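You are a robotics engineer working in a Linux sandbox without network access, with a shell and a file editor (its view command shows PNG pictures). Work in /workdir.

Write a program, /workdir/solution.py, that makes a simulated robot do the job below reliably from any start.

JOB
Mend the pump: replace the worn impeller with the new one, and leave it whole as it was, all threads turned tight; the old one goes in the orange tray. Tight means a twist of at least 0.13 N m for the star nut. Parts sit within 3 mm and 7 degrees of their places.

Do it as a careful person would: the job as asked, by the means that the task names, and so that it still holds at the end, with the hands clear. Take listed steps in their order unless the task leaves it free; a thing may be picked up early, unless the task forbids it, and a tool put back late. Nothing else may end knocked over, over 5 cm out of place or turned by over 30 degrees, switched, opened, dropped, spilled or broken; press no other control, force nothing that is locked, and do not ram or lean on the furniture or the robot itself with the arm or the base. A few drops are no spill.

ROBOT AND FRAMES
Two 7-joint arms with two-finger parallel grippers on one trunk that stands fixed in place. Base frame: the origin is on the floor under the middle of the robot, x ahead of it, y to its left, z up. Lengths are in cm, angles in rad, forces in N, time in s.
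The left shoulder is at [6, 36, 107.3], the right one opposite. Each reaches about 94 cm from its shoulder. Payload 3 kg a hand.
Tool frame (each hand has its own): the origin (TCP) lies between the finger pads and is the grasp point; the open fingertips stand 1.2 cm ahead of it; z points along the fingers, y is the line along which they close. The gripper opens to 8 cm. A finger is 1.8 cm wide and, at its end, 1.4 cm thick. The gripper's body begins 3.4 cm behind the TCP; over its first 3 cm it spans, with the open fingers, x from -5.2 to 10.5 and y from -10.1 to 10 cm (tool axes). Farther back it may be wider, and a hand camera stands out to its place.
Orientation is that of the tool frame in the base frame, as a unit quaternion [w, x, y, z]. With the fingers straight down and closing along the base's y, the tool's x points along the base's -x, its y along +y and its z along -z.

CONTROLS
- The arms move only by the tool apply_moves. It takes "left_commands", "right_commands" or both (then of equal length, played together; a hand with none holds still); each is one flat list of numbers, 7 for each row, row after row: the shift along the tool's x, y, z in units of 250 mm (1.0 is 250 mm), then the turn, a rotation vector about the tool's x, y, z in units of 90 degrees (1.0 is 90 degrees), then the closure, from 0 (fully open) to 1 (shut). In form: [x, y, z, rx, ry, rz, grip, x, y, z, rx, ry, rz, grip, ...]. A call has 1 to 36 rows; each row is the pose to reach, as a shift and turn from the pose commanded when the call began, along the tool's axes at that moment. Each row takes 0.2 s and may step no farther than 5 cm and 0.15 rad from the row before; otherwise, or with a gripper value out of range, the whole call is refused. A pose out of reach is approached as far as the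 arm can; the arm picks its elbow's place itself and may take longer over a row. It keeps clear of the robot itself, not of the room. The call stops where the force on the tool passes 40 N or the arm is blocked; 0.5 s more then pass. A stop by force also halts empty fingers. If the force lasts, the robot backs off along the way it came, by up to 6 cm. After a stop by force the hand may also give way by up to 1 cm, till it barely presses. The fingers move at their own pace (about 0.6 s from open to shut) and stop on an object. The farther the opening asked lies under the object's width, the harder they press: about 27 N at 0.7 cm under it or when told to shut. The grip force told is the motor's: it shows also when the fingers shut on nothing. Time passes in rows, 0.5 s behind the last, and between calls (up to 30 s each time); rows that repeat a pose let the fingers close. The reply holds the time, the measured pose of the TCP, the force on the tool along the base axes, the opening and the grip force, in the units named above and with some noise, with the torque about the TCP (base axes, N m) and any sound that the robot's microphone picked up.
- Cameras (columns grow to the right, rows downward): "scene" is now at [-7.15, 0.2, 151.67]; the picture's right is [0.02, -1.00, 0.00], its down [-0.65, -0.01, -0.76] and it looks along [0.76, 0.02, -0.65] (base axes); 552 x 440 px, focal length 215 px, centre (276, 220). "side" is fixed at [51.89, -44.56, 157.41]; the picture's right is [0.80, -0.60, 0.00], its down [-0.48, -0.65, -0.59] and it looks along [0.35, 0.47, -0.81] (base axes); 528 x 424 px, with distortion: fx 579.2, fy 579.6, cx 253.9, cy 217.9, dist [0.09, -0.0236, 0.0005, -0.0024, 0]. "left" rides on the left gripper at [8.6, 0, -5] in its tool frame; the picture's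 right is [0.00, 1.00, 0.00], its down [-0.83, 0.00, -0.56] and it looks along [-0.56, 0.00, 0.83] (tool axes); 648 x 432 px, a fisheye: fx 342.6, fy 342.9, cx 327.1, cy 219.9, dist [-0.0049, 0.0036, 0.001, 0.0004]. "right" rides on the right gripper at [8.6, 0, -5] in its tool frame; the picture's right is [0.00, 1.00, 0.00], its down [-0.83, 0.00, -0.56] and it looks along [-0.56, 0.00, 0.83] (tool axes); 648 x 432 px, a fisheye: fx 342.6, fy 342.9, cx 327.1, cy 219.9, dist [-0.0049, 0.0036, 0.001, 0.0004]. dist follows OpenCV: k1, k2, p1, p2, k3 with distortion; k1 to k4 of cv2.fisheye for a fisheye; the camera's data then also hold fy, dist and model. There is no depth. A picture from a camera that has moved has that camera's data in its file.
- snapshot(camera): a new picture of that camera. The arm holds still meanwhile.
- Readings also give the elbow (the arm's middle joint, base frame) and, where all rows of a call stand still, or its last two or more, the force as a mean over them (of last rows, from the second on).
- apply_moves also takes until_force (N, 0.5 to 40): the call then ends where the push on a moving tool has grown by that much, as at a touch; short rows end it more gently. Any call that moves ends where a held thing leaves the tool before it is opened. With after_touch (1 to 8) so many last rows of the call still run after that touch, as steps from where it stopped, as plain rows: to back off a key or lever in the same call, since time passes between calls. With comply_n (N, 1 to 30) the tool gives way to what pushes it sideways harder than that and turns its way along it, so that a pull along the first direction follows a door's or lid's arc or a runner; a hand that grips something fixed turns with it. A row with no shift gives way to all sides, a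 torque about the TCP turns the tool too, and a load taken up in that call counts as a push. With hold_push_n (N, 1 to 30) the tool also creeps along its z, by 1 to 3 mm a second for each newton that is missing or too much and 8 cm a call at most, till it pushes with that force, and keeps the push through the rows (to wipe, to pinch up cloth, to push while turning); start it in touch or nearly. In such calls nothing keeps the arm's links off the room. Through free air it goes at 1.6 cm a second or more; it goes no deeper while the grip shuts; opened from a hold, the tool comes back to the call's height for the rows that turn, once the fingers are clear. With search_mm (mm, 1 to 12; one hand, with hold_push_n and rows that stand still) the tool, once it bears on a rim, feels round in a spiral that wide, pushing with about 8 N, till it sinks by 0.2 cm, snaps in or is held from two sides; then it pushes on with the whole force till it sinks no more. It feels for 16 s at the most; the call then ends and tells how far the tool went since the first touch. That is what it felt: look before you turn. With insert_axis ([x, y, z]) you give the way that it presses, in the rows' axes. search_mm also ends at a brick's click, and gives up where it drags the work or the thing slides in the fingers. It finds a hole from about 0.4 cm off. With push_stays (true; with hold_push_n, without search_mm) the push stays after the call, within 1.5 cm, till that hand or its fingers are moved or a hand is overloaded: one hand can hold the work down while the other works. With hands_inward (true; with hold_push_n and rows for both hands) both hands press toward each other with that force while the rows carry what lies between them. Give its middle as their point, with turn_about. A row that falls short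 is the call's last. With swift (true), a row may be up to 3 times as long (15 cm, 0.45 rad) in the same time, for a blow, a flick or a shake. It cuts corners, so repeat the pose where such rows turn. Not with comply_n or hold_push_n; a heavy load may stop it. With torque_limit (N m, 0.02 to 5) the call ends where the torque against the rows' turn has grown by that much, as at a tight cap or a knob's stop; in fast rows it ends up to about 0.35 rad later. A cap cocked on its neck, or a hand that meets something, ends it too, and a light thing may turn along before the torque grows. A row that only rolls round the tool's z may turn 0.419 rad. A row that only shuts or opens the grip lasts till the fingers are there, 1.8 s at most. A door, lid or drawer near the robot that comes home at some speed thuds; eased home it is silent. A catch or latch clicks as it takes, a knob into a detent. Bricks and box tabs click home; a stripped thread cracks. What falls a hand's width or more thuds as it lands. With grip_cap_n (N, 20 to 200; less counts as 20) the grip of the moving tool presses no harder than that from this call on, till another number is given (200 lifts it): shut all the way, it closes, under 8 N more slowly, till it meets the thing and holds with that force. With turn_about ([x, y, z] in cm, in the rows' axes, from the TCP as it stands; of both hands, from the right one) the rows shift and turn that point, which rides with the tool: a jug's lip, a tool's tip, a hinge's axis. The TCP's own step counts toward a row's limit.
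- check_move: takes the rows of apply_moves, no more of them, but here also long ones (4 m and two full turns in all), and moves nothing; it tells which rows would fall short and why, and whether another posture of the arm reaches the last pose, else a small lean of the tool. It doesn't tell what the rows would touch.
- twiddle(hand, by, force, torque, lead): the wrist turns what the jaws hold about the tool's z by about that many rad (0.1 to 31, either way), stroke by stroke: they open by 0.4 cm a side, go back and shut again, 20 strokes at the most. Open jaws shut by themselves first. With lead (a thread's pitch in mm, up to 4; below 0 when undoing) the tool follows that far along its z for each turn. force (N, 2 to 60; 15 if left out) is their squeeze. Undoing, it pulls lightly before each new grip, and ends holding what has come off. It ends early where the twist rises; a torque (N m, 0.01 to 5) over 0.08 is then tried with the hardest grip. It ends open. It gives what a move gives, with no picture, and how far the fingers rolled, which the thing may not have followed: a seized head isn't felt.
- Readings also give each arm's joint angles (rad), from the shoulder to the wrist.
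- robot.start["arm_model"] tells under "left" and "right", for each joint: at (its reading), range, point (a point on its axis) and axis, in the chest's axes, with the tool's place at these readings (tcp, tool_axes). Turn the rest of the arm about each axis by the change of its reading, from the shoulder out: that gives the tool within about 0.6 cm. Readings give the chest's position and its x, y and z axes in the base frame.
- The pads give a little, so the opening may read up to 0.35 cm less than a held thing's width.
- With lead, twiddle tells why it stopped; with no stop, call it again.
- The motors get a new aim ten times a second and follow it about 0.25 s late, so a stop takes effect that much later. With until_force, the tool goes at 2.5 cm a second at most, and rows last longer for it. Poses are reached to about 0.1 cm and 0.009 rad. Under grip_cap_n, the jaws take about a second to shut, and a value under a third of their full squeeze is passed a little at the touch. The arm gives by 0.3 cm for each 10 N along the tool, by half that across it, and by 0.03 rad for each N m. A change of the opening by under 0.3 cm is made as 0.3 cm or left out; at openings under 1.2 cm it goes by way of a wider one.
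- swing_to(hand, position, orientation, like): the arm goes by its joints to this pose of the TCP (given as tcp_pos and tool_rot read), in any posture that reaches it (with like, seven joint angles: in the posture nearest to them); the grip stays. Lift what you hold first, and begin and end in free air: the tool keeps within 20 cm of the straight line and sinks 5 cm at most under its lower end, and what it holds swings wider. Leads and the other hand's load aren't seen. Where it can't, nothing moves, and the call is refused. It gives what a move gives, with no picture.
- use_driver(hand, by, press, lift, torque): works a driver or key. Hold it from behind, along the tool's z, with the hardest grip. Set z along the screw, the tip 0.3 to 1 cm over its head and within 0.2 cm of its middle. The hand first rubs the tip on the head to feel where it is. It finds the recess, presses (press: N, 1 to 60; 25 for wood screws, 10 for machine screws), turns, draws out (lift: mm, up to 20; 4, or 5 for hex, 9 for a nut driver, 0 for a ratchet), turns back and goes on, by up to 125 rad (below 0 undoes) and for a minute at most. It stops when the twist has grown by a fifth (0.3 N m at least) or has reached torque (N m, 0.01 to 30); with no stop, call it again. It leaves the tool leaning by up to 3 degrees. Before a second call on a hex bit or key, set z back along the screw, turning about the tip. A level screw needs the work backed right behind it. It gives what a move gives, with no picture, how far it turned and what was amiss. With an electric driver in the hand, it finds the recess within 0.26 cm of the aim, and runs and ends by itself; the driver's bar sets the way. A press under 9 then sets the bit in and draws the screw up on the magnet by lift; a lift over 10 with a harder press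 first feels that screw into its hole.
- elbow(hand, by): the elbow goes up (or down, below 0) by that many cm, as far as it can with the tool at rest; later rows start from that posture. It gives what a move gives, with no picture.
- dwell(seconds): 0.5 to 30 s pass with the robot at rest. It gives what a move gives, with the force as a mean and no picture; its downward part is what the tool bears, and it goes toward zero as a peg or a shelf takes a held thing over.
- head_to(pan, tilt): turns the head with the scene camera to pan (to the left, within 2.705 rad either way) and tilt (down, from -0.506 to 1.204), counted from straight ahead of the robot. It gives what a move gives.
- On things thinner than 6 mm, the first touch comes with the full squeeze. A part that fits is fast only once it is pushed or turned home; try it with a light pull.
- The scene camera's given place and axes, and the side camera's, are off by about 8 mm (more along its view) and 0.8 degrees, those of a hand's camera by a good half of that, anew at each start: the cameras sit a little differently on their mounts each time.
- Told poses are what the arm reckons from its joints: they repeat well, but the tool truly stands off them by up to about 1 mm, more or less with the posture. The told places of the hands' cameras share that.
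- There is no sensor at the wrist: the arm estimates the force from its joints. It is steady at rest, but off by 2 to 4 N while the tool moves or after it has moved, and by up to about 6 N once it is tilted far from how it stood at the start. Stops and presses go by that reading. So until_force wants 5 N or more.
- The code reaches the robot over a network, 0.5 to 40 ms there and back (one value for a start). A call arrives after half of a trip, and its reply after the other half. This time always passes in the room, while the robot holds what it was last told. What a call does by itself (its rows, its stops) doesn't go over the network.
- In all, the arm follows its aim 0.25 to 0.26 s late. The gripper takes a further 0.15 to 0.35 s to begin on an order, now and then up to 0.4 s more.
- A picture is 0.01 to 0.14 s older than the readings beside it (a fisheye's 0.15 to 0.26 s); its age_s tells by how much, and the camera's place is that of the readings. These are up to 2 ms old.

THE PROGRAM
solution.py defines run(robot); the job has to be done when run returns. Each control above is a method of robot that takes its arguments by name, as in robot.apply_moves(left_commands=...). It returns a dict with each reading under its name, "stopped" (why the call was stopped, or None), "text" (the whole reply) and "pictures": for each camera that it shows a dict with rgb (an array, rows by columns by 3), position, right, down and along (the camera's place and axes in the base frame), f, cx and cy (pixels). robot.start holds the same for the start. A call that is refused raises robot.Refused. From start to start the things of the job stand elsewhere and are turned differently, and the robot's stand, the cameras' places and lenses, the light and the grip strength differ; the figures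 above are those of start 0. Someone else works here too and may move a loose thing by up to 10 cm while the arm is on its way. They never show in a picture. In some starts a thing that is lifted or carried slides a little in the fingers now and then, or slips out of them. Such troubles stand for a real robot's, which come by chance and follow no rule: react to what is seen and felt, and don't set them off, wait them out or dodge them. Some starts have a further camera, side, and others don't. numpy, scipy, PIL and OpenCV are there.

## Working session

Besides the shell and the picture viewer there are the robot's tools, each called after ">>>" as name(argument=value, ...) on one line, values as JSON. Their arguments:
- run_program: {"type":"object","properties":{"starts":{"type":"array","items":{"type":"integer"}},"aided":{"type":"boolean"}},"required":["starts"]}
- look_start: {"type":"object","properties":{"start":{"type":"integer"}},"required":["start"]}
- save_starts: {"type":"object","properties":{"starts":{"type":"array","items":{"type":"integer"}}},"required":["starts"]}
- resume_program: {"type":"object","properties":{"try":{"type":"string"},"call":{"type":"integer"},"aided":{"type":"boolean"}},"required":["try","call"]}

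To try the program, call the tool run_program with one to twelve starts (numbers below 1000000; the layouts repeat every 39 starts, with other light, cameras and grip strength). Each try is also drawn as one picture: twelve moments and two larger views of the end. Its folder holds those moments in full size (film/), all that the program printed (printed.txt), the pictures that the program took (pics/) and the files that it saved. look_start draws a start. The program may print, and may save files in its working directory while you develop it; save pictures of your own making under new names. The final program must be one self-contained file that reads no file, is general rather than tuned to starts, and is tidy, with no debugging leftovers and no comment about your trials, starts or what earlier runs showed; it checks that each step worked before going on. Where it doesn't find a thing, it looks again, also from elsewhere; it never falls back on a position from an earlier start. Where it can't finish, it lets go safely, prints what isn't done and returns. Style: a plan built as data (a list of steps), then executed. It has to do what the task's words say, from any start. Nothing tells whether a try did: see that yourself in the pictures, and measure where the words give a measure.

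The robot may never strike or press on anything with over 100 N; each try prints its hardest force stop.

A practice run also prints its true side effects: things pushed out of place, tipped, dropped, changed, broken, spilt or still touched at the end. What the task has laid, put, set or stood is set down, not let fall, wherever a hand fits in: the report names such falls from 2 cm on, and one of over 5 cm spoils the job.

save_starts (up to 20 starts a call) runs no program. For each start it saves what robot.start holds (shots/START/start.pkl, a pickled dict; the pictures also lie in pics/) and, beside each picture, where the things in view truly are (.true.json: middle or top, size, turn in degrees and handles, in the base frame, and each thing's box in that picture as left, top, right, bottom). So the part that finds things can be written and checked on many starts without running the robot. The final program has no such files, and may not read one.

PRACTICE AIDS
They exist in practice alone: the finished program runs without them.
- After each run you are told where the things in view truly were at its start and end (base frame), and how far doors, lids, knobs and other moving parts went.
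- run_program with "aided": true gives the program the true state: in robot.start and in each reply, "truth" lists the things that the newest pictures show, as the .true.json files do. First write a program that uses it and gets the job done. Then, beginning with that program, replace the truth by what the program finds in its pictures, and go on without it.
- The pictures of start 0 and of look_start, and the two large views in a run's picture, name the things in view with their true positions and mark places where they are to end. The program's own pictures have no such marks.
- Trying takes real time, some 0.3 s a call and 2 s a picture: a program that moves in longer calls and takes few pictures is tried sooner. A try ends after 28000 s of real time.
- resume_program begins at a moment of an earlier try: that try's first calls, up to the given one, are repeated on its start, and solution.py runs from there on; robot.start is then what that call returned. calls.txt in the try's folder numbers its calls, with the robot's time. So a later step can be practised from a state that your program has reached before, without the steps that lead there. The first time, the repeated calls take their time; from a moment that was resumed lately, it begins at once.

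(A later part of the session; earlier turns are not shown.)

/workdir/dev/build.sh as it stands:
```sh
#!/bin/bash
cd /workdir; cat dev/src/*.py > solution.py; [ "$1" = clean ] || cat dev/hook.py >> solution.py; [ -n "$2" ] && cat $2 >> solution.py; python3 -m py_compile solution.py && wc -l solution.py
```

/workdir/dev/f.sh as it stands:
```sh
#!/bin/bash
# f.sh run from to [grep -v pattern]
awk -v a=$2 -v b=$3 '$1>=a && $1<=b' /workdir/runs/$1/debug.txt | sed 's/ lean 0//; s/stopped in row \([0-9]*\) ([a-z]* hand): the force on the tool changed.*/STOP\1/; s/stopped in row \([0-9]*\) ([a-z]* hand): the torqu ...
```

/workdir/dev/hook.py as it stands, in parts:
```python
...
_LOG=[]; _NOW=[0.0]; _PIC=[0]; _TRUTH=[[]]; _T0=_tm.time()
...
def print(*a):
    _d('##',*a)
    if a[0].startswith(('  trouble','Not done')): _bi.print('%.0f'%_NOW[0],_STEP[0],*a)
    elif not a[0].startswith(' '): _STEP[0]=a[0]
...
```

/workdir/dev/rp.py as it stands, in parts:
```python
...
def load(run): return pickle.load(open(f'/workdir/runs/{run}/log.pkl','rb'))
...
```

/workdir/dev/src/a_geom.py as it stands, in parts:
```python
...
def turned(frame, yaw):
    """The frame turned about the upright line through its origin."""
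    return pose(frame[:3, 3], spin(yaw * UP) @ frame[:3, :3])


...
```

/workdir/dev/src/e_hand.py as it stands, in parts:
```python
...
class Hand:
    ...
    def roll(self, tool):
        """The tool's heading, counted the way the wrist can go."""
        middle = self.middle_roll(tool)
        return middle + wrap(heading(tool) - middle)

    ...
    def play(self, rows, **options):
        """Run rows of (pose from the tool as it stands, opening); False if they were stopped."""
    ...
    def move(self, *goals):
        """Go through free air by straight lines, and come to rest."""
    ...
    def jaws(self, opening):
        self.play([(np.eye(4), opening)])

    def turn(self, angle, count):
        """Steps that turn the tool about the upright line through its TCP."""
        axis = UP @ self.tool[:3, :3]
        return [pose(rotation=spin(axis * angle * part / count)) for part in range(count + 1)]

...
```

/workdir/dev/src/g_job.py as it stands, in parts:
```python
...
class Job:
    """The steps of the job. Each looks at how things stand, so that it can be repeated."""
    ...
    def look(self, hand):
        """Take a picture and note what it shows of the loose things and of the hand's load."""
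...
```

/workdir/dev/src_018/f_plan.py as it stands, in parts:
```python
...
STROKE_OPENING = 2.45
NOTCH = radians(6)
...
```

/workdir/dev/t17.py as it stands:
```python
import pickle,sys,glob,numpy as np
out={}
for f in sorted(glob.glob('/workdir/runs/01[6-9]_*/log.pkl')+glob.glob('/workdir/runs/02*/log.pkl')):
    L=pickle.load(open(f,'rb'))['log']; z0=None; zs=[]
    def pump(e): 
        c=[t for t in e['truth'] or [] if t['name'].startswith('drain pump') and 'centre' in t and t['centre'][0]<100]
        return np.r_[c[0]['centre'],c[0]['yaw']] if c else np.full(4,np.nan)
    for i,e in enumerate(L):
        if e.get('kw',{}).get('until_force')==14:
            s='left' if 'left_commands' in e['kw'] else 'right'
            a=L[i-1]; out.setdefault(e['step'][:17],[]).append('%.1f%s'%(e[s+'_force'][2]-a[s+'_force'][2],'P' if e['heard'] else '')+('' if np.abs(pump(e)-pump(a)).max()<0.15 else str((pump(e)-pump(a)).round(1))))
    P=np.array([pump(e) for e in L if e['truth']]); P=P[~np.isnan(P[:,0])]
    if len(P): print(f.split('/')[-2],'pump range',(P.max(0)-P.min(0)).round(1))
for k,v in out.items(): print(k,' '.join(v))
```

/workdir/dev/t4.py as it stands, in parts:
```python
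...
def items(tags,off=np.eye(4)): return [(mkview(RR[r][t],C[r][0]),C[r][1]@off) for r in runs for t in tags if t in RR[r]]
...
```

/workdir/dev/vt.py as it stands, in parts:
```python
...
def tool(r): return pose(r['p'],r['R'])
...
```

```bash
cd /workdir && cat > dev/t25.py <<'E'
# all slow strokes: torque readings, gap trace, how far the nut followed
import pickle,sys,glob,math,numpy as np
from scipy.spatial.transform import Rotation as R
out=[]
for f in sorted(sum((glob.glob(f'/workdir/runs/{p}_*/log.pkl') for p in sys.argv[1:]),[])):
    L=pickle.load(open(f,'rb'))['log']; run=f.split('/')[-2]
    def one(e): return e['name']=='apply_moves' and len(e['kw'].get('left_commands',[]))==7
    def shut(e): return one(e) and e['kw']['left_commands'][6]==1
    def nut(e):
        p=np.array(e['left_tcp_pos']); return min((t for t in e['truth'] if t['name']=='star nut'),key=lambda t:np.linalg.norm(t['centre']-p))
    def yaw(e):
        M=R.from_quat(np.roll(e['left_tool_rot'],-1)).as_matrix(); return math.degrees(math.atan2(-M[0,1],M[1,1])), math.degrees(math.acos(min(1,-M[2,2])))
    i=0
    while i<len(L):
        if L[i]['step'][:4] in('scre','tigh') and shut(L[i]) and i+1<len(L) and shut(L[i+1]):
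            j=i
            while j<len(L) and shut(L[j]): j+=1
            if j>=len(L): break
            seq=L[i:j]; ny=np.degrees(np.unwrap(np.radians([nut(e)['yaw'] for e in seq]))); hy=np.degrees(np.unwrap(np.radians([yaw(e)[0] for e in seq])))
            out.append(dict(run=run,t=L[i]['t'],step=L[i]['step'],grip=seq[0]['left_grasp_force'],lean=yaw(seq[0])[1],idle=L[i-1]['left_torque'][2],free=L[j]['left_torque'][2],
              T=np.array([e['left_torque'][2] for e in seq]),gap=np.array([e['left_finger_gap'] for e in seq]),ny=ny-ny[0],hy=hy-hy[0],z=nut(seq[-1])['foot_top_z'][1],nyaw=nut(seq[-1])['yaw'],
              F=np.array([e['left_force'] for e in seq]),Ffree=np.array(L[j]['left_force'])))
            i=j
        i+=1
pickle.dump(out,open('/tmp/wr.pkl','wb')); print(len(out))
E
python3 dev/t25.py 018 019 020; python3 - <<'E'
import pickle,numpy as np
np.set_printoptions(linewidth=220,suppress=True,precision=2)
W=pickle.load(open('/tmp/wr.pkl','rb'))
free=[w for w in W if abs(w['ny'][-1]-w['hy'][-1])<3 and len(w['hy'])>4]
print('nut followed throughout:',len(free))
for w in free: print(w['run'],'%.0f'%w['t'],w['step'][:4],w['step'][-1],'g%.0f l%.0f n%d z%.1f'%(w['grip'],w['lean'],len(w['T']),w['z']),'twist %.2f'%(w['T'][-1]-w['free']),'peak %.2f'%(w['T'].max()-w['idle']),'gap',w['gap'].min(),w['gap'].max(),w['gap'][0])
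E
```

```text
265
nut followed throughout: 20
018_start42 954 scre 3 g23 l27 n14 z84.1 twist -0.01 peak 0.07 gap 2.03 2.03 2.03
018_start50 1026 scre 3 g23 l11 n12 z83.9 twist 0.20 peak 0.19 gap 2.02 2.04 2.02
018_start50 1120 tigh 3 g23 l11 n16 z83.9 twist 0.10 peak 0.10 gap 2.02 2.02 2.02
018_start60 702 scre 1 g26 l0 n16 z84.0 twist -0.01 peak 0.07 gap 1.99 2.01 2.01
019_start123 646 scre 1 g24 l0 n7 z84.2 twist -0.01 peak 0.19 gap 1.98 1.98 1.98
019_start126 957 scre 3 g38 l0 n16 z84.0 twist -0.03 peak 0.04 gap 2.0 2.0 2.0
019_start126 1000 scre 3 g37 l0 n16 z83.8 twist -0.02 peak 0.06 gap 1.94 1.94 1.94
019_start132 668 scre 1 g34 l0 n12 z84.1 twist -0.03 peak 0.17 gap 2.02 2.02 2.02
019_start132 1003 scre 3 g35 l0 n16 z83.9 twist -0.19 peak 0.02 gap 1.93 1.96 1.93
019_start132 1022 scre 3 g33 l0 n5 z83.9 twist 0.06 peak 0.18 gap 1.99 1.99 1.99
019_start132 1058 scre 3 g34 l0 n16 z83.8 twist -0.02 peak 0.07 gap 1.93 1.93 1.93
019_start137 779 scre 2 g27 l0 n16 z84.3 twist 0.01 peak 0.04 gap 2.04 2.04 2.04
020_start146 685 scre 1 g27 l0 n10 z84.2 twist -0.01 peak 0.19 gap 2.02 2.02 2.02
020_start146 919 scre 2 g27 l0 n16 z83.8 twist -0.02 peak 0.10 gap 2.0 2.0 2.0
020_start146 942 scre 2 g27 l0 n16 z83.8 twist 0.09 peak 0.09 gap 2.0 2.0 2.0
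020_start147 1009 scre 3 g41 l27 n10 z84.1 twist 0.26 peak 0.23 gap 1.94 1.94 1.94
020_start152 844 scre 2 g28 l0 n16 z84.2 twist -0.03 peak 0.12 gap 1.99 2.0 2.0
020_start152 916 scre 2 g28 l0 n11 z83.9 twist 0.02 peak 0.20 gap 2.02 2.02 2.02
020_start152 1073 scre 3 g28 l27 n13 z84.0 twist -0.03 peak 0.18 gap 1.95 1.95 1.95
020_start154 956 scre 3 g20 l11 n16 z84.3 twist -0.07 peak 0.03 gap 2.05 2.05 2.05
```

```bash
cd /workdir && python3 - <<'E'
import pickle,numpy as np
np.set_printoptions(linewidth=250,suppress=True,precision=2)
W=pickle.load(open('/tmp/wr.pkl','rb'))
for w in W:
    if w['run'] in('018_start50','020_start154','020_start147','020_start144') :
        print(w['run'][-3:],'%.0f'%w['t'],w['step'][:4],w['step'][-1],'g%.0f l%.0f z%.1f'%(w['grip'],w['lean'],w['z']),'nut %.0f of %.0f ->%.0f'%(w['ny'][-1],w['hy'][-1],w['nyaw']),'tw %.2f'%(w['T'][-1]-w['free']),'gap',np.round((w['gap']-1.9)*100).astype(int),'T',np.round((w['T']-w['free'])*100).astype(int))
E
```

```text
t50 755 scre 1 g23 l0 z83.8 nut -1 of -5 ->-69 tw 0.17 gap [ 9 12] T [ 1 17]
t50 885 scre 2 g23 l0 z83.8 nut 0 of -12 ->-91 tw 0.22 gap [12  9  7] T [ 3 14 22]
t50 996 scre 3 g23 l11 z84.0 nut -87 of -90 ->123 tw -0.14 gap [9 9 7 7 7 7 7 7 7 7 7 7 7 7 7 7] T [  0  13  14   1  18  -3  -6   0   3  -3  17  -3 -16 -11  17 -14]
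t50 1026 scre 3 g23 l11 z83.9 nut -66 of -66 ->132 tw 0.20 gap [12 12 12 12 12 12 12 12 14 14 14 14] T [-12   1  -1  -8   3  11 -10  14   0   4  -7  20]
t50 1058 tigh 1 g23 l0 z83.8 nut -2 of -29 ->-70 tw 0.23 gap [ 9 14 14  9  7  7] T [-7  4 12 -2 -6 23]
t50 1079 tigh 2 g23 l0 z83.8 nut 0 of -5 ->-91 tw 0.36 gap [4 7] T [-10  36]
t50 1098 tigh 3 g23 l11 z83.9 nut -12 of -12 ->120 tw 0.10 gap [12 12 12] T [ 6 -3 10]
t50 1120 tigh 3 g23 l11 z83.9 nut -89 of -90 ->115 tw 0.10 gap [12 12 12 12 12 12 12 12 12 12 12 12 12 12 12 12] T [ 7  9 15 26  5 15 -4 15 18  1 12 11  4 10  7 10]
t50 1147 tigh 3 g23 l11 z83.8 nut -1 of -36 ->-33 tw 0.20 gap [ 7  9 12 12  9  7  7] T [ -3  -7   1  -2  -5 -19  20]
144 770 scre 1 g24 l0 z83.8 nut -1 of -24 ->77 tw 0.11 gap [11 12 12  8  6] T [-6 -5 -7 -6 11]
144 790 scre 1 g24 l0 z83.8 nut -1 of -6 ->69 tw 0.21 gap [6 9] T [ 5 21]
144 846 scre 2 g24 l0 z84.3 nut -11 of -12 ->-153 tw -0.01 gap [11 11 11] T [-21 -23  -1]
144 938 scre 2 g24 l0 z83.8 nut -1 of -12 ->-153 tw 0.22 gap [5 6 9] T [-14   1  22]
144 1079 scre 3 g24 l22 z83.8 nut -18 of -35 ->-137 tw 0.19 gap [12 12  9  6  5  5  5] T [-22  -9  -2 -12 -15  -4  19]
144 1107 tigh 1 g24 l0 z83.8 nut -1 of -6 ->69 tw 0.19 gap [6 9] T [-1 19]
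144 1126 tigh 1 g24 l0 z83.8 nut -1 of -90 ->65 tw -0.13 gap [ 5  8 11 12 11  8  6  6 11 12 12  8  6  6  9 12] T [-15 -19 -19 -20 -30 -22  -9  -4  -4 -17  -7  -7 -16   7  -9 -13]
144 1158 tigh 1 g24 l0 z83.8 nut 0 of -5 ->63 tw 0.16 gap [5 6] T [-20  16]
144 1177 tigh 1 g24 l0 z83.8 nut 0 of -5 ->63 tw 0.28 gap [5 6] T [-2 28]
144 1196 tigh 2 g24 l0 z83.8 nut 0 of -12 ->-153 tw 0.16 gap [5 6 9] T [-12  11  16]
144 1217 tigh 2 g24 l0 z83.8 nut -1 of -5 ->-154 tw 0.19 gap [6 6] T [-11  19]
144 1238 tigh 3 g24 l22 z83.8 nut -9 of -11 ->-146 tw 0.28 gap [5 6 6] T [17  9 28]
147 794 scre 1 g41 l0 z83.8 nut -2 of -5 ->100 tw 0.69 gap [4 4] T [12 69]
147 928 scre 2 g41 l0 z83.8 nut -3 of -36 ->-67 tw 0.41 gap [ 8 11  8  4  4  4  8] T [11 30 13 -1 39 36 41]
147 1009 scre 3 g41 l27 z84.1 nut -54 of -54 ->-165 tw 0.26 gap [4 4 4 4 4 4 4 4 4 4] T [  5   4 -23  -9  -4  -8   7  -4  19  26]
147 1139 scre 3 g41 l27 z83.8 nut -1 of -5 ->142 tw 0.15 gap [4 8] T [-10  15]
147 1164 tigh 1 g41 l0 z83.8 nut 0 of -5 ->100 tw 0.32 gap [4 4] T [-37  32]
147 1182 tigh 2 g41 l0 z83.8 nut 0 of -6 ->-67 tw 0.29 gap [ 8 11] T [ 8 29]
147 1201 tigh 3 g41 l27 z83.8 nut 0 of -5 ->142 tw 0.34 gap [4 8] T [ 4 34]
154 755 scre 1 g20 l0 z83.8 nut -1 of -6 ->65 tw 0.10 gap [5 8] T [-5 10]
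154 774 scre 1 g20 l0 z83.8 nut -1 of -12 ->60 tw 0.20 gap [ 8  5 10] T [-6  6 20]
154 904 scre 2 g20 l0 z83.8 nut -3 of -29 ->-33 tw 0.27 gap [12 15 12 10  8  8] T [-3  6  8 -2  8 27]
154 956 scre 3 g20 l11 z84.3 nut -89 of -90 ->-105 tw -0.07 gap [15 15 15 15 15 15 15 15 15 15 15 15 15 15 15 15] T [ -8 -14  -8  -9  -5 -12  -6  -7 -14 -10 -12  -5 -10  -9  -3  -7]
154 1060 scre 3 g20 l11 z83.8 nut -1 of -23 ->-59 tw 0.19 gap [12 12 10  8  5] T [ 1  5 -3 -5 19]
154 1088 tigh 1 g20 l0 z83.8 nut -2 of -90 ->58 tw 0.13 gap [ 8  5  8 12 12 12 10  5  8 10 12 12 10  5  8 10] T [11 16 29 22 21 12  0  2 19 10 12 12 -2  2 28 13]
154 1117 tigh 1 g20 l0 z83.8 nut 0 of -12 ->55 tw 0.14 gap [10  8  5] T [-7  5 14]
154 1139 tigh 1 g20 l0 z83.8 nut -1 of -48 ->53 tw 0.15 gap [12 10  5  8 12 15 12 10  8] T [-8 -2  1 10  8 11  5  8 15]
154 1163 tigh 1 g20 l0 z83.8 nut -2 of -90 ->51 tw 0.21 gap [12 10  5  8 10 12 12 10  5  8 10 12 12 10  8  8] T [ 1  4  3 23 22 10 13  3  0 20 23 15 16  9 -5 21]
154 1194 tigh 2 g20 l0 z83.8 nut 0 of -18 ->-33 tw 0.16 gap [12 10  8  8] T [-10   9  -8  16]
154 1214 tigh 2 g20 l0 z83.8 nut -2 of -90 ->-39 tw 0.02 gap [12 12 10  8  8 12 12 12 10  5  8 10 12 12 10  8] T [-3  9 13 11 17 16 13  6 -4 -7 14 14 14 10  6  2]
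154 1241 tigh 2 g20 l0 z83.8 nut -1 of -90 ->-41 tw 0.02 gap [12 12 12  8  8 10 12 15 12  8  5 10 12 12 12  8] T [ -3   9   2  -1  14  19  22  11  10   4  12  22   6   2 -10   2]
154 1268 tigh 2 g20 l0 z83.8 nut 0 of -23 ->-42 tw 0.15 gap [12 15 12 10  8] T [-8  7  4 -1 15]
154 1288 tigh 2 g20 l0 z83.8 nut -1 of -30 ->-45 tw 0.23 gap [10 12 12 10  8  8] T [-6 12 11  2 -1 23]
154 1309 tigh 3 g20 l11 z83.8 nut 0 of -24 ->-59 tw 0.26 gap [12 12 12  8  5] T [ 1  7 -2 -4 26]
```

```bash
cd /workdir && dev/f.sh 020_start147 670 795 ' fit | pic ' 130 | head -50; cat > dev/x1.py <<'E'

def _test(robot):
    job=Job(robot); hand=job.left; tool=hand.tool; back=radians(96)
    def nuts(): return [(int(t['yaw']),t['foot_top_z'][1]) for t in _TRUTH[0] if t['name']=='star nut' and np.linalg.norm(np.array(t['centre'])-hand.tool[:3,3])<2.5], [t['yaw'] for t in _TRUTH[0] if t['name']=='pump housing']
    hand.look()
    def quick(n,**o):
        for k in range(n):
            hand.move(tool); steps=hand.turn(back,4); t0=_NOW[0]
            rows = ([(step, STROKE_OPENING) for step in steps[1:]] + [(step, 1.2) for step in steps[::-1]] + [(steps[0], STROKE_OPENING)])
            hand.play(rows*3,swift=True,**o); _bi.print('quick %.1f s'%(_NOW[0]-t0),nuts(),hand.stopped)
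    def slow(**o):
        hand.move(turned(tool, back)); step = hand.turn(-NOTCH, 1)[1]
        hand.play([(step, STROKE_OPENING)],**o); idle=hand.twist; hand.jaws(0); T=[];G=[]; gf=_LOG[-1]['left_grasp_force']
        for _ in range(15):
            hand.play([(step,0)]); T.append(hand.twist); G.append(hand.gap)
        hand.jaws(STROKE_OPENING); base=(idle+hand.twist)/2
        _bi.print('slow gf',gf,_LOG[-2]['left_grasp_force'],nuts(),'T',[round(100*(t-base)) for t in T],'gap',[round(100*g-190) for g in G])
    quick(4,grip_cap_n=24); slow(); quick(5); slow(); slow(); slow(grip_cap_n=20); slow(grip_cap_n=28); quick(2)
_run=_test
E
dev/build.sh dev dev/x1.py
```

```text
  670.6   284 l n8 [70.91, 12.26, 76.64] yaw -20 gap 2.89 F [-0.5, 2.2, 0.1] UF8 
  671.7   285 l n3 [70.89, 12.26, 76.58] yaw -20 gap 2.89 F [-1.0, 2.2, 1.3]  
  672.6   286 l n1 [70.9, 12.26, 76.58] yaw -20 gap 1.98 F [-1.1, 2.1, 1.3]  
  673.9   287 l n4 [70.86, 12.25, 78.01] yaw -20 gap 1.98 F [1.1, 1.9, -1.0]  
  678.7   288 l n20 [73.63, 1.3, 85.54] yaw 17 gap 1.98 F [-0.3, 2.6, 1.1]  
  680.6   289 l n7 [74.66, -2.36, 85.83] yaw 30 gap 2.01 F [0.6, 2.0, -1.7]  
  680.6     things oran(82,-18) worn(82,-18) star(69,17) star(65,8)
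  682.6   291 l n3 [74.66, -2.46, 85.72] yaw 30 gap 2.01 F [1.0, 1.3, -0.3]  
  684.8   292 l n9 [74.6, -2.44, 84.59] yaw 30 lean 1 gap 2.01 F [0.4, 2.0, 0.7] UF6 STOP9
  685.9   293 l n1 [74.59, -2.35, 84.58] yaw 30 lean 1 gap 2.89 F [1.2, 2.0, 0.5]  
  687.2   294 l n4 [74.68, -2.35, 88.55] yaw 30 lean 1 gap 2.89 F [3.2, 2.1, -1.5]  
  692.9   296 l n20 [74.7, -2.34, 88.19] yaw -109 gap 2.89 F [1.3, 1.4, -1.0]  
  695.6   297 l n11 [74.56, -2.46, 88.09] yaw -168 gap 2.89 F [0.7, 2.6, 0.9]  
  697.8   299 l n3 [74.67, -2.38, 87.99] yaw -168 gap 2.89 F [1.9, 1.5, -0.5]  
  698.7   300 l n1 [74.67, -2.38, 87.98] yaw -168 gap 2.39 F [1.9, 1.4, -0.4]  
  699.9   301 l n3 [74.56, -2.33, 86.48] yaw -168 gap 2.39 F [-0.4, 1.1, 1.0]  
  701.8   302 l n7 [74.67, -2.43, 84.03] yaw -168 gap 2.39 F [1.7, 1.2, 0.1] UF8 
  702.9   303 l n3 [74.55, -2.35, 84.05] yaw -168 gap 2.39 F [0.7, 1.0, -0.3]  
  711.6   304 l n30 [74.57, -2.34, 84.03] yaw -168 gap 2.43 F [-0.2, 1.8, -1.2] SW 
  712.7   305 l n3 [74.59, -2.46, 84.01] yaw -168 gap 2.43 F [0.2, 2.5, -0.9]  
  721.6   306 l n30 [74.59, -2.46, 84.01] yaw -168 gap 2.47 F [2.3, 1.6, 1.8] SW 
  722.7   307 l n3 [74.59, -2.36, 84.03] yaw -168 gap 2.47 F [1.7, 0.9, 1.9]  
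  731.6   308 l n30 [74.58, -2.35, 84.1] yaw -168 gap 2.51 F [0.9, 2.8, 0.0] SW 
  732.8   309 l n3 [74.58, -2.33, 84.0] yaw -168 gap 2.51 F [0.7, 3.4, -1.2]  
  744.3   310 l n30 [74.64, -2.38, 83.97] yaw -168 gap 2.39 F [-0.1, 2.4, 1.2] SW 
  745.4   311 l n3 [74.66, -2.39, 84.04] yaw -168 gap 2.39 F [0.4, 1.9, 0.8]  
  754.7   312 l n30 [74.57, -2.35, 84.0] yaw -168 gap 2.47 F [0.0, 2.1, 1.4] SW 
  755.8   313 l n3 [74.58, -2.38, 84.06] yaw -168 gap 2.47 F [-0.5, 1.3, -0.8]  
  767.4   314 l n30 [74.59, -2.45, 84.08] yaw -168 gap 2.39 F [1.6, 1.4, -0.5] SW 
  768.5   315 l n3 [74.66, -2.36, 84.03] yaw -168 gap 2.39 F [2.0, 1.0, -0.2]  
  778.0   316 l n30 [74.57, -2.34, 83.99] yaw -168 gap 2.39 F [0.6, 1.0, -0.4] SW 
  779.1   317 l n3 [74.66, -2.4, 84.03] yaw -168 gap 2.39 F [1.0, 0.5, -0.8]  
  788.8   318 l n30 [74.64, -2.43, 84.02] yaw -168 gap 2.39 F [0.4, 2.4, -0.1] SW 
  792.3   319 l n15 [74.62, -2.4, 84.04] yaw -72 gap 2.39 F [-0.3, 1.9, 0.1]  
  793.0   320 l n1 [74.64, -2.37, 84.04] yaw -78 gap 2.39 F [-0.1, 0.8, -0.7]  
  794.2   321 l n1 [74.61, -2.39, 84.06] yaw -78 gap 1.94 F [-1.8, 0.0, 0.9]  
  794.9   322 l n1 [74.56, -2.38, 84.04] yaw -83 gap 1.94 F [-0.9, 1.1, 0.1]  
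1550 solution.py
```

>>> resume_program(try="020_start147", call=303, aided=true)

```text
start 147: the program crashed; ended at 703 s after 0 calls; force stops 0; side effects: none; picture: runs/021_start147/film.png
truly, at the start (base frame, cm): new impeller middle [76.7, 10.5, 76.1], turned -58.0 degrees; pump housing middle [76.5, 1.0, 82.0], turned -90.0 degrees; star nut middle [81.2, 1.0, 83.1], turned -90.0 degrees; star nut middle [74.6, 4.4, 83.1], turned -90.0 degrees; star nut middle [74.6, -2.5, 83.1], turned -90.0 degrees; pump scrap top [81.5, -18.5, 75.5], turned -90.0 degrees
truly, at the end (base frame, cm): new impeller middle [77.0, 1.0, 80.7], turned -26.0 degrees; pump housing middle [76.6, 1.0, 82.0], turned -90.0 degrees; star nut middle [69.4, 16.7, 75.8], turned -156.0 degrees; star nut middle [65.0, 7.6, 75.8], turned -7.0 degrees; star nut middle [74.6, -2.4, 83.6], turned 154.0 degrees; worn impeller middle [81.7, -18.4, 76.5], turned -79.0 degrees; pump scrap top [81.5, -18.5, 75.5], turned -90.0 degrees; drain pump motor middle [77.1, 1.0, 79.2], turned -90.0 degrees; pump job board middle [74.5, 1.0, 75.5], turned -90.0 degrees; orange tray middle [81.5, -18.5, 76.3], turned -90.0 degrees; drain pump leaflet middle [107.9, -4.1, 87.3], turned -90.0 degrees
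Traceback (most recent call last):
  File "solution.py", line 1527, in run
    try: _run(_Spy(robot))
         ~~~~^^^^^^^^^^^^^
  File "solution.py", line 1534, in _test
    job=Job(robot); hand=job.left; tool=hand.tool; back=radians(96)
  File "solution.py", line 1511, in _ji
    def _ji(self,robot): _init(self,robot); _JOB[0]=self
                         ~~~~~^^^^^^^^^^^^
  File "solution.py", line 1029, in __init__
    self.hands = self.left, self.right = Hand(robot, "left"), Hand(robot, "right")
                                         ~~~~^^^^^^^^^^^^^^^
  File "solution.py", line 806, in __init__
    self.eye = apply(invert(self.tool), start["pictures"][side]["position"])
                                        ~~~~~~~~~~~~~~~~~^^^^^^
KeyError: 'left'

Traceback (most recent call last):
  File "solution.py", line 1530, in run
    _pk.dump(dict(log=_LOG,start={k:v for k,v in robot.start.items() if k!='pictures'},state=_state()),open('log.pkl','wb'))
                                                                                             ~~~~~~^^
  File "solution.py", line 1506, in _state
    j=_JOB[0]; b=j.bench
                 ^^^^^^^
AttributeError: 'NoneType' object has no attribute 'bench'
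```

```bash
cd /workdir && sed -i 's/^    job=Job(robot); hand=job.left/    robot.start["pictures"]={s:robot._r.snapshot(camera=s)["pictures"][s] for s in ("left","right")}\n    job=Job(robot); hand=job.left/' dev/x1.py && dev/build.sh dev dev/x1.py
```

```text
1551 solution.py
```

>>> resume_program(try="020_start147", call=303, aided=true)

```text
start 147: the program ran to its end; ended at 902 s after 120 calls; force stops 0; side effects: none; picture: runs/022_start147/film.png
truly, at the start (base frame, cm): new impeller middle [76.7, 10.5, 76.1], turned -58.0 degrees; pump housing middle [76.5, 1.0, 82.0], turned -90.0 degrees; star nut middle [81.2, 1.0, 83.1], turned -90.0 degrees; star nut middle [74.6, 4.4, 83.1], turned -90.0 degrees; star nut middle [74.6, -2.5, 83.1], turned -90.0 degrees; pump scrap top [81.5, -18.5, 75.5], turned -90.0 degrees
truly, at the end (base frame, cm): pump housing middle [76.5, 1.0, 82.0], turned -91.0 degrees; star nut middle [69.4, 16.7, 75.8], turned -156.0 degrees; star nut middle [65.0, 7.6, 75.8], turned -8.0 degrees; star nut middle [74.5, -2.4, 83.1], turned 103.0 degrees; worn impeller middle [81.7, -18.4, 76.5], turned -79.0 degrees; pump scrap top [81.5, -18.5, 75.5], turned -90.0 degrees; drain pump motor middle [77.0, 1.0, 79.2], turned -91.0 degrees; pump job board middle [74.5, 1.0, 75.5], turned -90.0 degrees; orange tray middle [81.5, -18.5, 76.3], turned -90.0 degrees; drain pump leaflet middle [107.9, -4.1, 87.3], turned -90.0 degrees
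quick 9.5 s ([(-135, 84.2)], [-90.0]) None
quick 9.4 s ([(-63, 84.1)], [-90.0]) None
quick 9.3 s ([(9, 84.1)], [-90.0]) None
quick 9.4 s ([(81, 84.0)], [-90.0]) None
slow gf 24.0 24.1 ([(-9, 84.0)], [-90.0]) T [-6, 13, -5, 7, 0, 3, 14, 12, 6, -7, 7, 7, 12, 2, -5] gap [11, 11, 11, 11, 11, 11, 11, 11, 11, 11, 11, 11, 11, 11, 11]
quick 9.4 s ([(60, 83.9)], [-90.0]) None
quick 9.2 s ([(130, 83.9)], [-90.0]) None
quick 8.7 s ([(-160, 83.8)], [-90.0]) None
quick 8.7 s ([(113, 83.8)], [-91.0]) None
quick 8.6 s ([(112, 83.8)], [-91.0]) None
slow gf 23.5 23.9 ([(110, 83.8)], [-91.0]) T [-3, 22, -15, -7, 20, 18, 18, 20, 3, 5, 3, 22, 16, 10, 14] gap [11, 11, 11, 8, 8, 11, 11, 11, 11, 8, 8, 11, 11, 11, 11]
slow gf 23.5 23.8 ([(108, 83.8)], [-91.0]) T [32, -2, 6, 5, 8, 21, 25, 25, 18, 4, 27, 15, 13, 28, 12] gap [11, 11, 11, 8, 8, 8, 11, 11, 11, 8, 8, 8, 11, 11, 11]
slow gf 19.0 19.7 ([(107, 83.8)], [-91.0]) T [14, -3, 12, -11, 17, -2, 10, 21, -24, -1, -2, 8, 15, 15, 17] gap [11, 11, 11, 8, 8, 8, 11, 11, 11, 8, 8, 8, 11, 11, 11]
slow gf 27.0 25.3 ([(106, 83.8)], [-91.0]) T [10, -3, -9, 0, 8, 23, 25, 21, 3, 11, 29, 25, 20, -10, 2] gap [11, 11, 11, 8, 8, 8, 11, 11, 11, 8, 8, 8, 11, 11, 11]
quick 9.0 s ([(105, 83.8)], [-91.0]) None
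quick 8.6 s ([(103, 83.8)], [-91.0]) None
end t=902 real=511 cpu=1 rss=111
```

```bash
cd /workdir && sed -i 's/^    quick(4,grip_cap_n=24).*/    quick(9); slow(); slow(); quick(3); slow(); slow(grip_cap_n=32); slow(grip_cap_n=200); _bi.print(repr(hand.heard))/' dev/x1.py && dev/build.sh dev dev/x1.py
```

```text
1551 solution.py
```

>>> resume_program(try="020_start147", call=303, aided=true)

```text
start 147: the program ran to its end; ended at 908 s after 122 calls; force stops 1, the hardest at 40 N; side effects: none; picture: runs/023_start147/film.png
truly, at the start (base frame, cm): new impeller middle [76.7, 10.5, 76.1], turned -58.0 degrees; pump housing middle [76.5, 1.0, 82.0], turned -90.0 degrees; star nut middle [81.2, 1.0, 83.1], turned -90.0 degrees; star nut middle [74.6, 4.4, 83.1], turned -90.0 degrees; star nut middle [74.6, -2.5, 83.1], turned -90.0 degrees; pump scrap top [81.5, -18.5, 75.5], turned -90.0 degrees
truly, at the end (base frame, cm): pump housing middle [76.5, 1.0, 82.0], turned -91.0 degrees; star nut middle [69.4, 16.7, 75.8], turned -156.0 degrees; star nut middle [65.0, 7.6, 75.8], turned -8.0 degrees; star nut middle [74.5, -2.4, 83.1], turned 81.0 degrees; worn impeller middle [81.7, -18.4, 76.5], turned -79.0 degrees; pump scrap top [81.4, -18.5, 75.5], turned -90.0 degrees; drain pump motor middle [77.0, 1.0, 79.2], turned -91.0 degrees; pump job board middle [74.5, 1.0, 75.5], turned -90.0 degrees; orange tray middle [81.4, -18.5, 76.3], turned -90.0 degrees; drain pump leaflet middle [107.9, -4.1, 87.3], turned -90.0 degrees
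quick 9.3 s ([(-136, 84.2)], [-90.0]) None
quick 8.7 s ([(-64, 84.1)], [-90.0]) None
quick 8.9 s ([(3, 84.1)], [-90.0]) None
quick 8.7 s ([(68, 84.0)], [-90.0]) None
quick 8.7 s ([(139, 84.0)], [-90.0]) None
quick 9.3 s ([(-152, 83.9)], [-90.0]) None
quick 9.0 s ([(-84, 83.8)], [-90.0]) None
quick 8.5 s ([(92, 83.8)], [-91.0]) None
quick 8.5 s ([(91, 83.8)], [-91.0]) None
slow gf 41.3 40.7 ([(89, 83.8)], [-91.0]) T [-4, 29, 34, 28, 16, 4, 1, 12, 36, 10, 15, 16, -10, 30, 56] gap [4, 4, 4, 8, 11, 8, 4, 4, 4, 8, 11, 8, 4, 4, 4]
slow gf 40.5 41.2 ([(87, 83.8)], [-91.0]) T [11, 9, 26, 54, 19, 18, 11, 21, 59, 29, 32, 11, 8, 22, 29] gap [4, 4, 4, 8, 11, 8, 8, 4, 4, 8, 8, 8, 8, 4, 4]
quick 8.3 s ([(86, 83.8)], [-91.0]) None
quick 4.9 s ([(86, 83.8)], [-91.0]) stopped in row 18 (left hand): the force on the tool passed its limit at 40 N (the readings are from after the stop); the commanded pose is now the measured one
quick 8.8 s ([(85, 83.8)], [-91.0]) None
slow gf 41.0 41.1 ([(83, 83.8)], [-91.0]) T [20, 1, 28, 46, 36, 16, 2, 6, 15, 42, 26, 16, 6, 2, 22] gap [8, 4, 4, 4, 8, 11, 8, 4, 4, 4, 8, 11, 8, 4, 4]
slow gf 31.0 28.8 ([(83, 83.8)], [-91.0]) T [12, -4, 14, 16, 34, 40, 20, -5, 1, 38, 20, 20, 24, -2, 20] gap [11, 8, 4, 8, 11, 11, 11, 8, 4, 8, 8, 11, 11, 8, 4]
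slow gf 40.4 41.0 ([(81, 83.8)], [-91.0]) T [19, 7, 45, 45, 35, 41, 39, 25, 10, 30, 42, 36, 29, 19, 20] gap [8, 8, 4, 4, 8, 11, 8, 8, 4, 4, 8, 8, 8, 8, 4]
''
end t=908 real=528 cpu=1 rss=111
```

```bash
cd /workdir && python3 - <<'E'
import pickle,numpy as np,glob
np.set_printoptions(linewidth=250,suppress=True,precision=2)
W=pickle.load(open('/tmp/wr.pkl','rb'))
runs=sorted({w['run'] for w in W})
for r in runs:
    ws=[w for w in W if w['run']==r]
    seated=[w for w in ws if abs(w['ny'][-1])<5 and len(w['gap'])>=9]
    L=pickle.load(open(f'runs/{r}/log.pkl','rb'))['log']
    g=np.unique([e['left_finger_gap'] for e in L if 'left_finger_gap' in e and 1.85<e['left_finger_gap']<2.12])
    print(r,'grip %.0f'%ws[0]['grip'],g,'rises',[(len(w['gap']),round(100*(w['gap']-np.minimum.accumulate(w['gap'])).max())) for w in seated])
E
sed -n 1,60p dev/t10.py
```

```text
018_start41 grip 22 [1.94 1.97 2.   2.02 2.05] rises [(16, 8), (9, 5), (15, 5), (9, 8)]
018_start42 grip 23 [1.95 1.96 1.98 1.99 2.   2.02 2.03] rises [(14, 7), (16, 6), (14, 8)]
018_start46 grip 24 [1.96 1.98 2.   2.02] rises [(16, 6)]
018_start50 grip 23 [1.94 1.97 1.99 2.02 2.04] rises []
018_start51 grip 43 [1.93 1.94 1.96 1.98 2.  ] rises []
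018_start56 grip 20 [1.96 1.99 2.02] rises [(14, 6), (16, 6), (14, 6)]
018_start57 grip 41 [1.94 1.98 2.01] rises []
018_start60 grip 26 [1.94 1.96 1.97 1.99 2.01 2.02] rises []
018_start62 grip 32 [1.95 1.99 2.03] rises []
019_start121 grip 39 [1.94 1.97 2.01] rises []
019_start123 grip 24 [1.95 1.98 2.   2.03] rises []
019_start125 grip 35 [1.94 1.97 2.  ] rises []
019_start126 grip 38 [1.94 1.98 2.   2.02] rises []
019_start130 grip 30 [1.95 1.96 1.97 2.  ] rises []
019_start131 grip 45 [1.92 1.94 1.97 2.   2.05] rises []
019_start132 grip 34 [1.93 1.96 1.99 2.02] rises []
019_start136 grip 29 [1.96 1.99 2.02] rises [(11, 6)]
019_start137 grip 28 [1.96 2.   2.04] rises [(13, 4)]
019_start139 grip 25 [1.96 1.98 2.   2.02] rises [(16, 6)]
019_start67 grip 37 [1.93 1.95 1.96 1.98 1.99] rises []
020_start141 grip 31 [1.92 1.96 2.   2.04] rises [(16, 8)]
020_start143 grip 26 [1.95 1.98 2.   2.03] rises [(16, 8)]
020_start144 grip 24 [1.95 1.96 1.98 1.99 2.01 2.02] rises [(16, 7)]
020_start146 grip 27 [1.95 1.98 2.   2.02] rises [(16, 7)]
020_start147 grip 41 [1.94 1.98 2.01] rises []
020_start148 grip 28 [1.95 1.98 2.02] rises [(16, 7)]
020_start149 grip 32 [1.94 1.97 2.  ] rises []
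020_start150 grip 27 [1.96 1.97 1.99 2.01 2.02 2.09] rises []
020_start151 grip 26 [1.94 1.97 2.   2.02] rises [(15, 8), (16, 8)]
020_start152 grip 28 [1.94 1.95 1.96 1.97 1.98 1.99 2.   2.01 2.02] rises []
020_start153 grip 34 [1.94 1.95 1.96 1.97 1.98 1.99 2.   2.01] rises []
020_start154 grip 20 [1.95 1.98 2.   2.02 2.05] rises [(16, 7), (9, 10), (16, 7), (16, 7), (16, 7)]
exec(open('/workdir/dev/vt.py').read().split('def mkview')[0])
L=pickle.load(open('/workdir/dev/layouts.pkl','rb'))
class Fake:
    def __init__(s,st): s.start=st
def desc(t): 
    if t is None: return 'NONE'
    p=-math.degrees(math.asin(t[2,0])); return '%.0f/%.0f'%(math.degrees(heading(t)),p)
for s in map(int,sys.argv[1:]) if sys.argv[1:] else range(39):
    t0=time.time()
    st=pickle.load(open(f'/workdir/shots/{s}/start.pkl','rb')); j=Job(Fake(st)); b=j.bench; h=j.left; l=L[s]
    b.level=75.1; b.pump=pose((*l['c'],79.7)); b.board=Prism(-1,0,half=(14.7,32.7),frame=pose((l['c'][0]-2.5,l['c'][1],75.1)))
    b.things=[Thing(sl.kinds[-1],sl.seat,sl) for sl in SLOTS]+[Thing(NEW,pose((*l['new'],75.1))),Thing(TRAY,upright((*l['tray'],75.1),radians(l['tyaw'])))]
    out=[]; h.tool=j.overview(h); j.right.tool=j.right.rest
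    def go(h,t):
        a,e=route(b,h,t); bad=sum(h.overreach(q)>0.7 for q in h.line(a,e,2)); h.tool=t
        if bad: out.append('UNREACH%d'%bad)
    def carry(th,targets,slot=None):
        for hh in j.hands:
            t=picking(b,hh,th,targets)
            if t is not None: break
        else:
            out.append('relay'); sp=b.free_spots(th.kind,j.hands)
            if not sp or not th.slot: out.append('RELAY'); b.things.remove(th); return
            carry(th,sp); return carry(b.things[-1],targets,slot)
        go(hh,raised(t,4)); ld=Thing(th.kind,invert(t)@b.where(th)); b.things.remove(th); hh.load=ld; hh.tool=raised(t,th.slot.pin+.8 if th.slot else 1.5)
        p=placing(b,hh,ld,targets); go(hh,raised(p,slot.pin+1 if slot else 3)); hh.load=None; hh.tool=raised(p,4)
        b.things.append(Thing(th.kind,slot.seat,slot) if slot else Thing(th.kind,p@ld.frame)); out.append(('R' if hh is j.right else '')+desc(t)+'>'+(desc(p) if th.kind is WORN else desc(p).split('/')[0]))
    for sl in NUT_SLOTS:
        t,a=stroke(b,h,b.in_slot(sl),1); out.append('[%s %.0f]'%(desc(t),math.degrees(a))); go(h,raised(t,4)); carry(b.in_slot(sl),b.free_spots(NUT,[h]))
    for sl in (HOUSING_SLOT,KEEPER_SLOT): carry(b.in_slot(sl),b.free_spots(b.in_slot(sl).kind,[h]))
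    sp=[(t.frame[:2,3]-l['c']).round().astype(int).tolist() for t in b.things[-5:]]
    out.append('T'); carry(b.in_slot(IMPELLER_SLOT),b.tray_spots()); out.append('|')
    for sl in SLOTS if "RELAY" not in out else []: carry(j.find(sl.kinds[0]),[b.pump@sl.seat],sl)
    print(s,' '.join(out),'%.0fs'%(time.time()-t0))
    if s in(0,25): print(sp)
```

```bash
cd /workdir && python3 - <<'E'
import pickle,numpy as np,glob
W=pickle.load(open('/tmp/wr.pkl','rb'))
print('free variation',sorted(round(np.abs(np.diff(w['gap'])).sum(),2) for w in W if abs(w['ny'][-1]-w['hy'][-1])<6 and len(w['hy'])>4))
print('seated variation',sorted((round(np.abs(np.diff(w['gap'])).sum(),2),len(w['gap'])) for w in W if abs(w['ny'][-1])<5 and len(w['hy'])>=9))
out={}
for f in sorted(glob.glob('runs/01[6789]_*/log.pkl')+glob.glob('runs/020_*/log.pkl')):
    L=pickle.load(open(f,'rb'))['log']
    for i,e in enumerate(L):
        if e['name']=='apply_moves' and e['kw'].get('until_force')==14 and L[i-1].get('kw',{}).get('until_force')!=14:
            s='left' if 'left_commands' in e['kw'] else 'right'
            d=[L[i-1][s+'_force'][2]-x[s+'_force'][2] for x in L[i:i+2] if x.get('kw',{}).get('until_force')==14]
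            m=[t for t in L[i+len(d)-1]['truth'] if t['name']=='drain pump motor']
            out.setdefault(e['step'][:13],[]).append((round(max(d),1),[round(x,1) for x in d],f[5:17].strip('/l'),m[0]['foot_top_z'][0] if m else None))
for k,v in out.items(): v.sort(key=lambda x:x[0]); print(k,len(v),'median',v[len(v)//2][0],*v[-5:],sep='\n   ')
E
```

```text
free variation [np.float64(0.0), np.float64(0.0), np.float64(0.0), np.float64(0.0), np.float64(0.0), np.float64(0.0), np.float64(0.0), np.float64(0.0), np.float64(0.0), np.float64(0.0), np.float64(0.0), np.float64(0.0), np.float64(0.0), np.float64(0.0), np.float64(0.0), np.float64(0.0), np.float64(0.01), np.float64(0.02), np.float64(0.02), np.float64(0.02), np.float64(0.03), np.float64(0.04)]
seated variation [(np.float64(0.13), 9), (np.float64(0.18), 11), (np.float64(0.19), 9), (np.float64(0.2), 13), (np.float64(0.2), 15), (np.float64(0.24), 9), (np.float64(0.26), 16), (np.float64(0.27), 14), (np.float64(0.28), 16), (np.float64(0.28), 16), (np.float64(0.28), 16), (np.float64(0.29), 14), (np.float64(0.29), 14), (np.float64(0.3), 14), (np.float64(0.3), 16), (np.float64(0.3), 16), (np.float64(0.31), 16), (np.float64(0.31), 16), (np.float64(0.32), 15), (np.float64(0.32), 16), (np.float64(0.32), 16), (np.float64(0.32), 16), (np.float64(0.36), 16), (np.float64(0.36), 16), (np.float64(0.4), 16), (np.float64(0.4), 16)]Traceback (most recent call last):
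  File "<stdin>", line 9, in <module>
KeyError: 'kw'
```

```bash
cd /workdir && python3 - <<'E'
import pickle,numpy as np,glob
out={}
for f in sorted(glob.glob('runs/01[6789]_*/log.pkl')+glob.glob('runs/020_*/log.pkl')):
    L=pickle.load(open(f,'rb'))['log']
    for i,e in enumerate(L):
        if e.get('kw',{}).get('until_force')==14 and L[i-1].get('kw',{}).get('until_force')!=14:
            s='left' if 'left_commands' in e['kw'] else 'right'
            d=[L[i-1][s+'_force'][2]-x[s+'_force'][2] for x in L[i:i+2] if x.get('kw',{}).get('until_force')==14]
            m=[t for t in L[i+len(d)-1]['truth'] if t['name']=='drain pump motor']
            out.setdefault(e['step'][:13],[]).append((round(max(d),1),[round(x,1) for x in d],f[5:17].strip('/l'),m[0]['foot_top_z'][0] if m else None))
for k,v in out.items(): v.sort(key=lambda x:x[0]); print(k,len(v),'median',v[len(v)//2][0],*v[-5:],sep='\n   ')
E
python3 dev/t17.py 017 | tail -30 | cut -c1-200
```

```text
take off star
   133
   median
   1.4
   (3.5, [1.5, 3.5], '019_start67', 75.1)
   (3.8, [3.1, 3.8], '020_start151', 75.1)
   (4.4, [4.4, 3.4], '020_start148', 75.1)
   (5.1, [5.1, 2.5], '020_start152', 75.1)
   (8.3, [8.3], '017_start51', 75.9)
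take off the 
   44
   median
   2.1
   (4.2, [4.2, 3.3], '018_start56', 75.1)
   (4.2, [4.0, 4.2], '020_start151', 75.1)
   (4.4, [4.4, 4.0], '020_start141', 75.1)
   (4.9, [1.5, 4.9], '018_start62', 75.1)
   (5.1, [4.0, 5.1], '019_start132', 75.1)
pull off the 
   44
   median
   1.7
   (2.7, [2.7], '017_start41', 75.1)
   (2.7, [0.8, 2.7], '020_start150', 75.1)
   (3.0, [2.9, 3.0], '020_start152', 75.1)
   (3.1, [3.1, 1.2], '019_start139', 75.1)
   (3.1, [3.1, 3.0], '020_start146', 75.1)
put the worn 
   47
   median
   2.1
   (4.1, [2.5, 4.1], '018_start46', 75.1)
   (4.1, [3.8, 4.1], '018_start62', 75.1)
   (4.1, [3.1, 4.1], '020_start150', 75.1)
   (6.1, [6.1, -0.7], '018_start67', 75.1)
   (6.9, [5.1, 6.9], '020_start150', 75.1)
put on the ho
   1
   median
   2.2
   (2.2, [2.2], '017_start57', 75.1)
019_start123 pump range [0.1 0.1 0.  2. ]
019_start125 pump range [0.1 0.1 0.  2. ]
019_start126 pump range [0.1 0.1 0.  2. ]
019_start130 pump range [0.1 0.1 0.  1. ]
019_start131 pump range [0.2 0.1 0.  2. ]
019_start132 pump range [0.1 0.1 0.  2. ]
019_start133 pump range [0.1 0.1 0.  0. ]
019_start136 pump range [0.1 0.1 0.1 2. ]
019_start137 pump range [0.1 0.1 0.  2. ]
019_start139 pump range [0.1 0.1 0.  2. ]
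019_start67 pump range [0.1 0.1 0.  2. ]
020_start141 pump range [0.1 0.1 0.  1. ]
020_start143 pump range [0.1 0.1 0.  2. ]
020_start144 pump range [0.1 0.1 0.  2. ]
020_start146 pump range [0.1 0.1 0.  2. ]
020_start147 pump range [0.1 0.1 0.1 2. ]
020_start148 pump range [0.2 0.1 0.  1. ]
020_start149 pump range [0.1 0.1 0.  2. ]
020_start150 pump range [0.1 0.1 0.  2. ]
020_start151 pump range [0.2 0.1 0.  1. ]
020_start152 pump range [0.1 0.2 0.  2. ]
020_start153 pump range [0.2 0.1 0.  2. ]
020_start154 pump range [0.1 0.1 0.  2. ]
022_start147 pump range [0.1 0.1 0.  1. ]
023_start147 pump range [0.1 0.  0.  1. ]
take off star nut 1.3 -1.5 0.0 -1.8 -3.3 -1.8 0.5 -2.9 -2.2 -0.6 -1.6 -0.8 -2.7 -2.4 -0.9 0.3 -2.0 0.0 1.2 -1.4 -8.3[-0.1 -0.1  1.   0. ] 1.0 -1.8 -3.0 -2.0 -2.2 -2.1 -1.7 -2.7 -1.9 -0.9[ 0.  0.  0. -
take off the hous -3.2 -2.0 -2.2 -2.2 -3.0 -1.3 -0.4 -3.0 -1.9 -2.1 -1.8 0.1 -1.9 1.6 -2.4 0.3 -1.5 0.7 -4.0 2.6 -4.2 0.9 -2.0 -0.8 -0.8 0.3 -1.5 -3.4 -2.5 1.9 -1.7 1.3 -1.8 -1.0 -0.4 -0.2 0.1 -0.6 -1
pull off the keep -0.7 -2.7P -2.4P 0.3 -2.6P[0. 0. 0. 1.] 0.5P 0.5P -2.5 1.2P -0.5P -2.1P -0.5 -0.7P 0.3 -1.3P -0.6 0.0P -0.3 -1.7 0.0 -2.3P 0.3 -1.8 0.5 -0.7P -0.1 -2.2P 0.8 -1.3 -0.3 -0.8 0.5 0.6P 0
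put the worn impe -2.0 -2.9 -2.8 -0.2 -2.8 -0.2 -0.1 -1.7 -2.2 -2.7 -0.9 -1.5 -3.4 1.8 -2.5 -1.6 -3.1 2.4 -0.7 -0.5 -0.3 -0.3 -1.1 0.9 0.6 -1.1 -3.8 -0.3 1.0 5.0 -6.1[0.  0.  0.5 0. ] 6.8[ 0.1  0.1 -0
put on the housin -2.2
```

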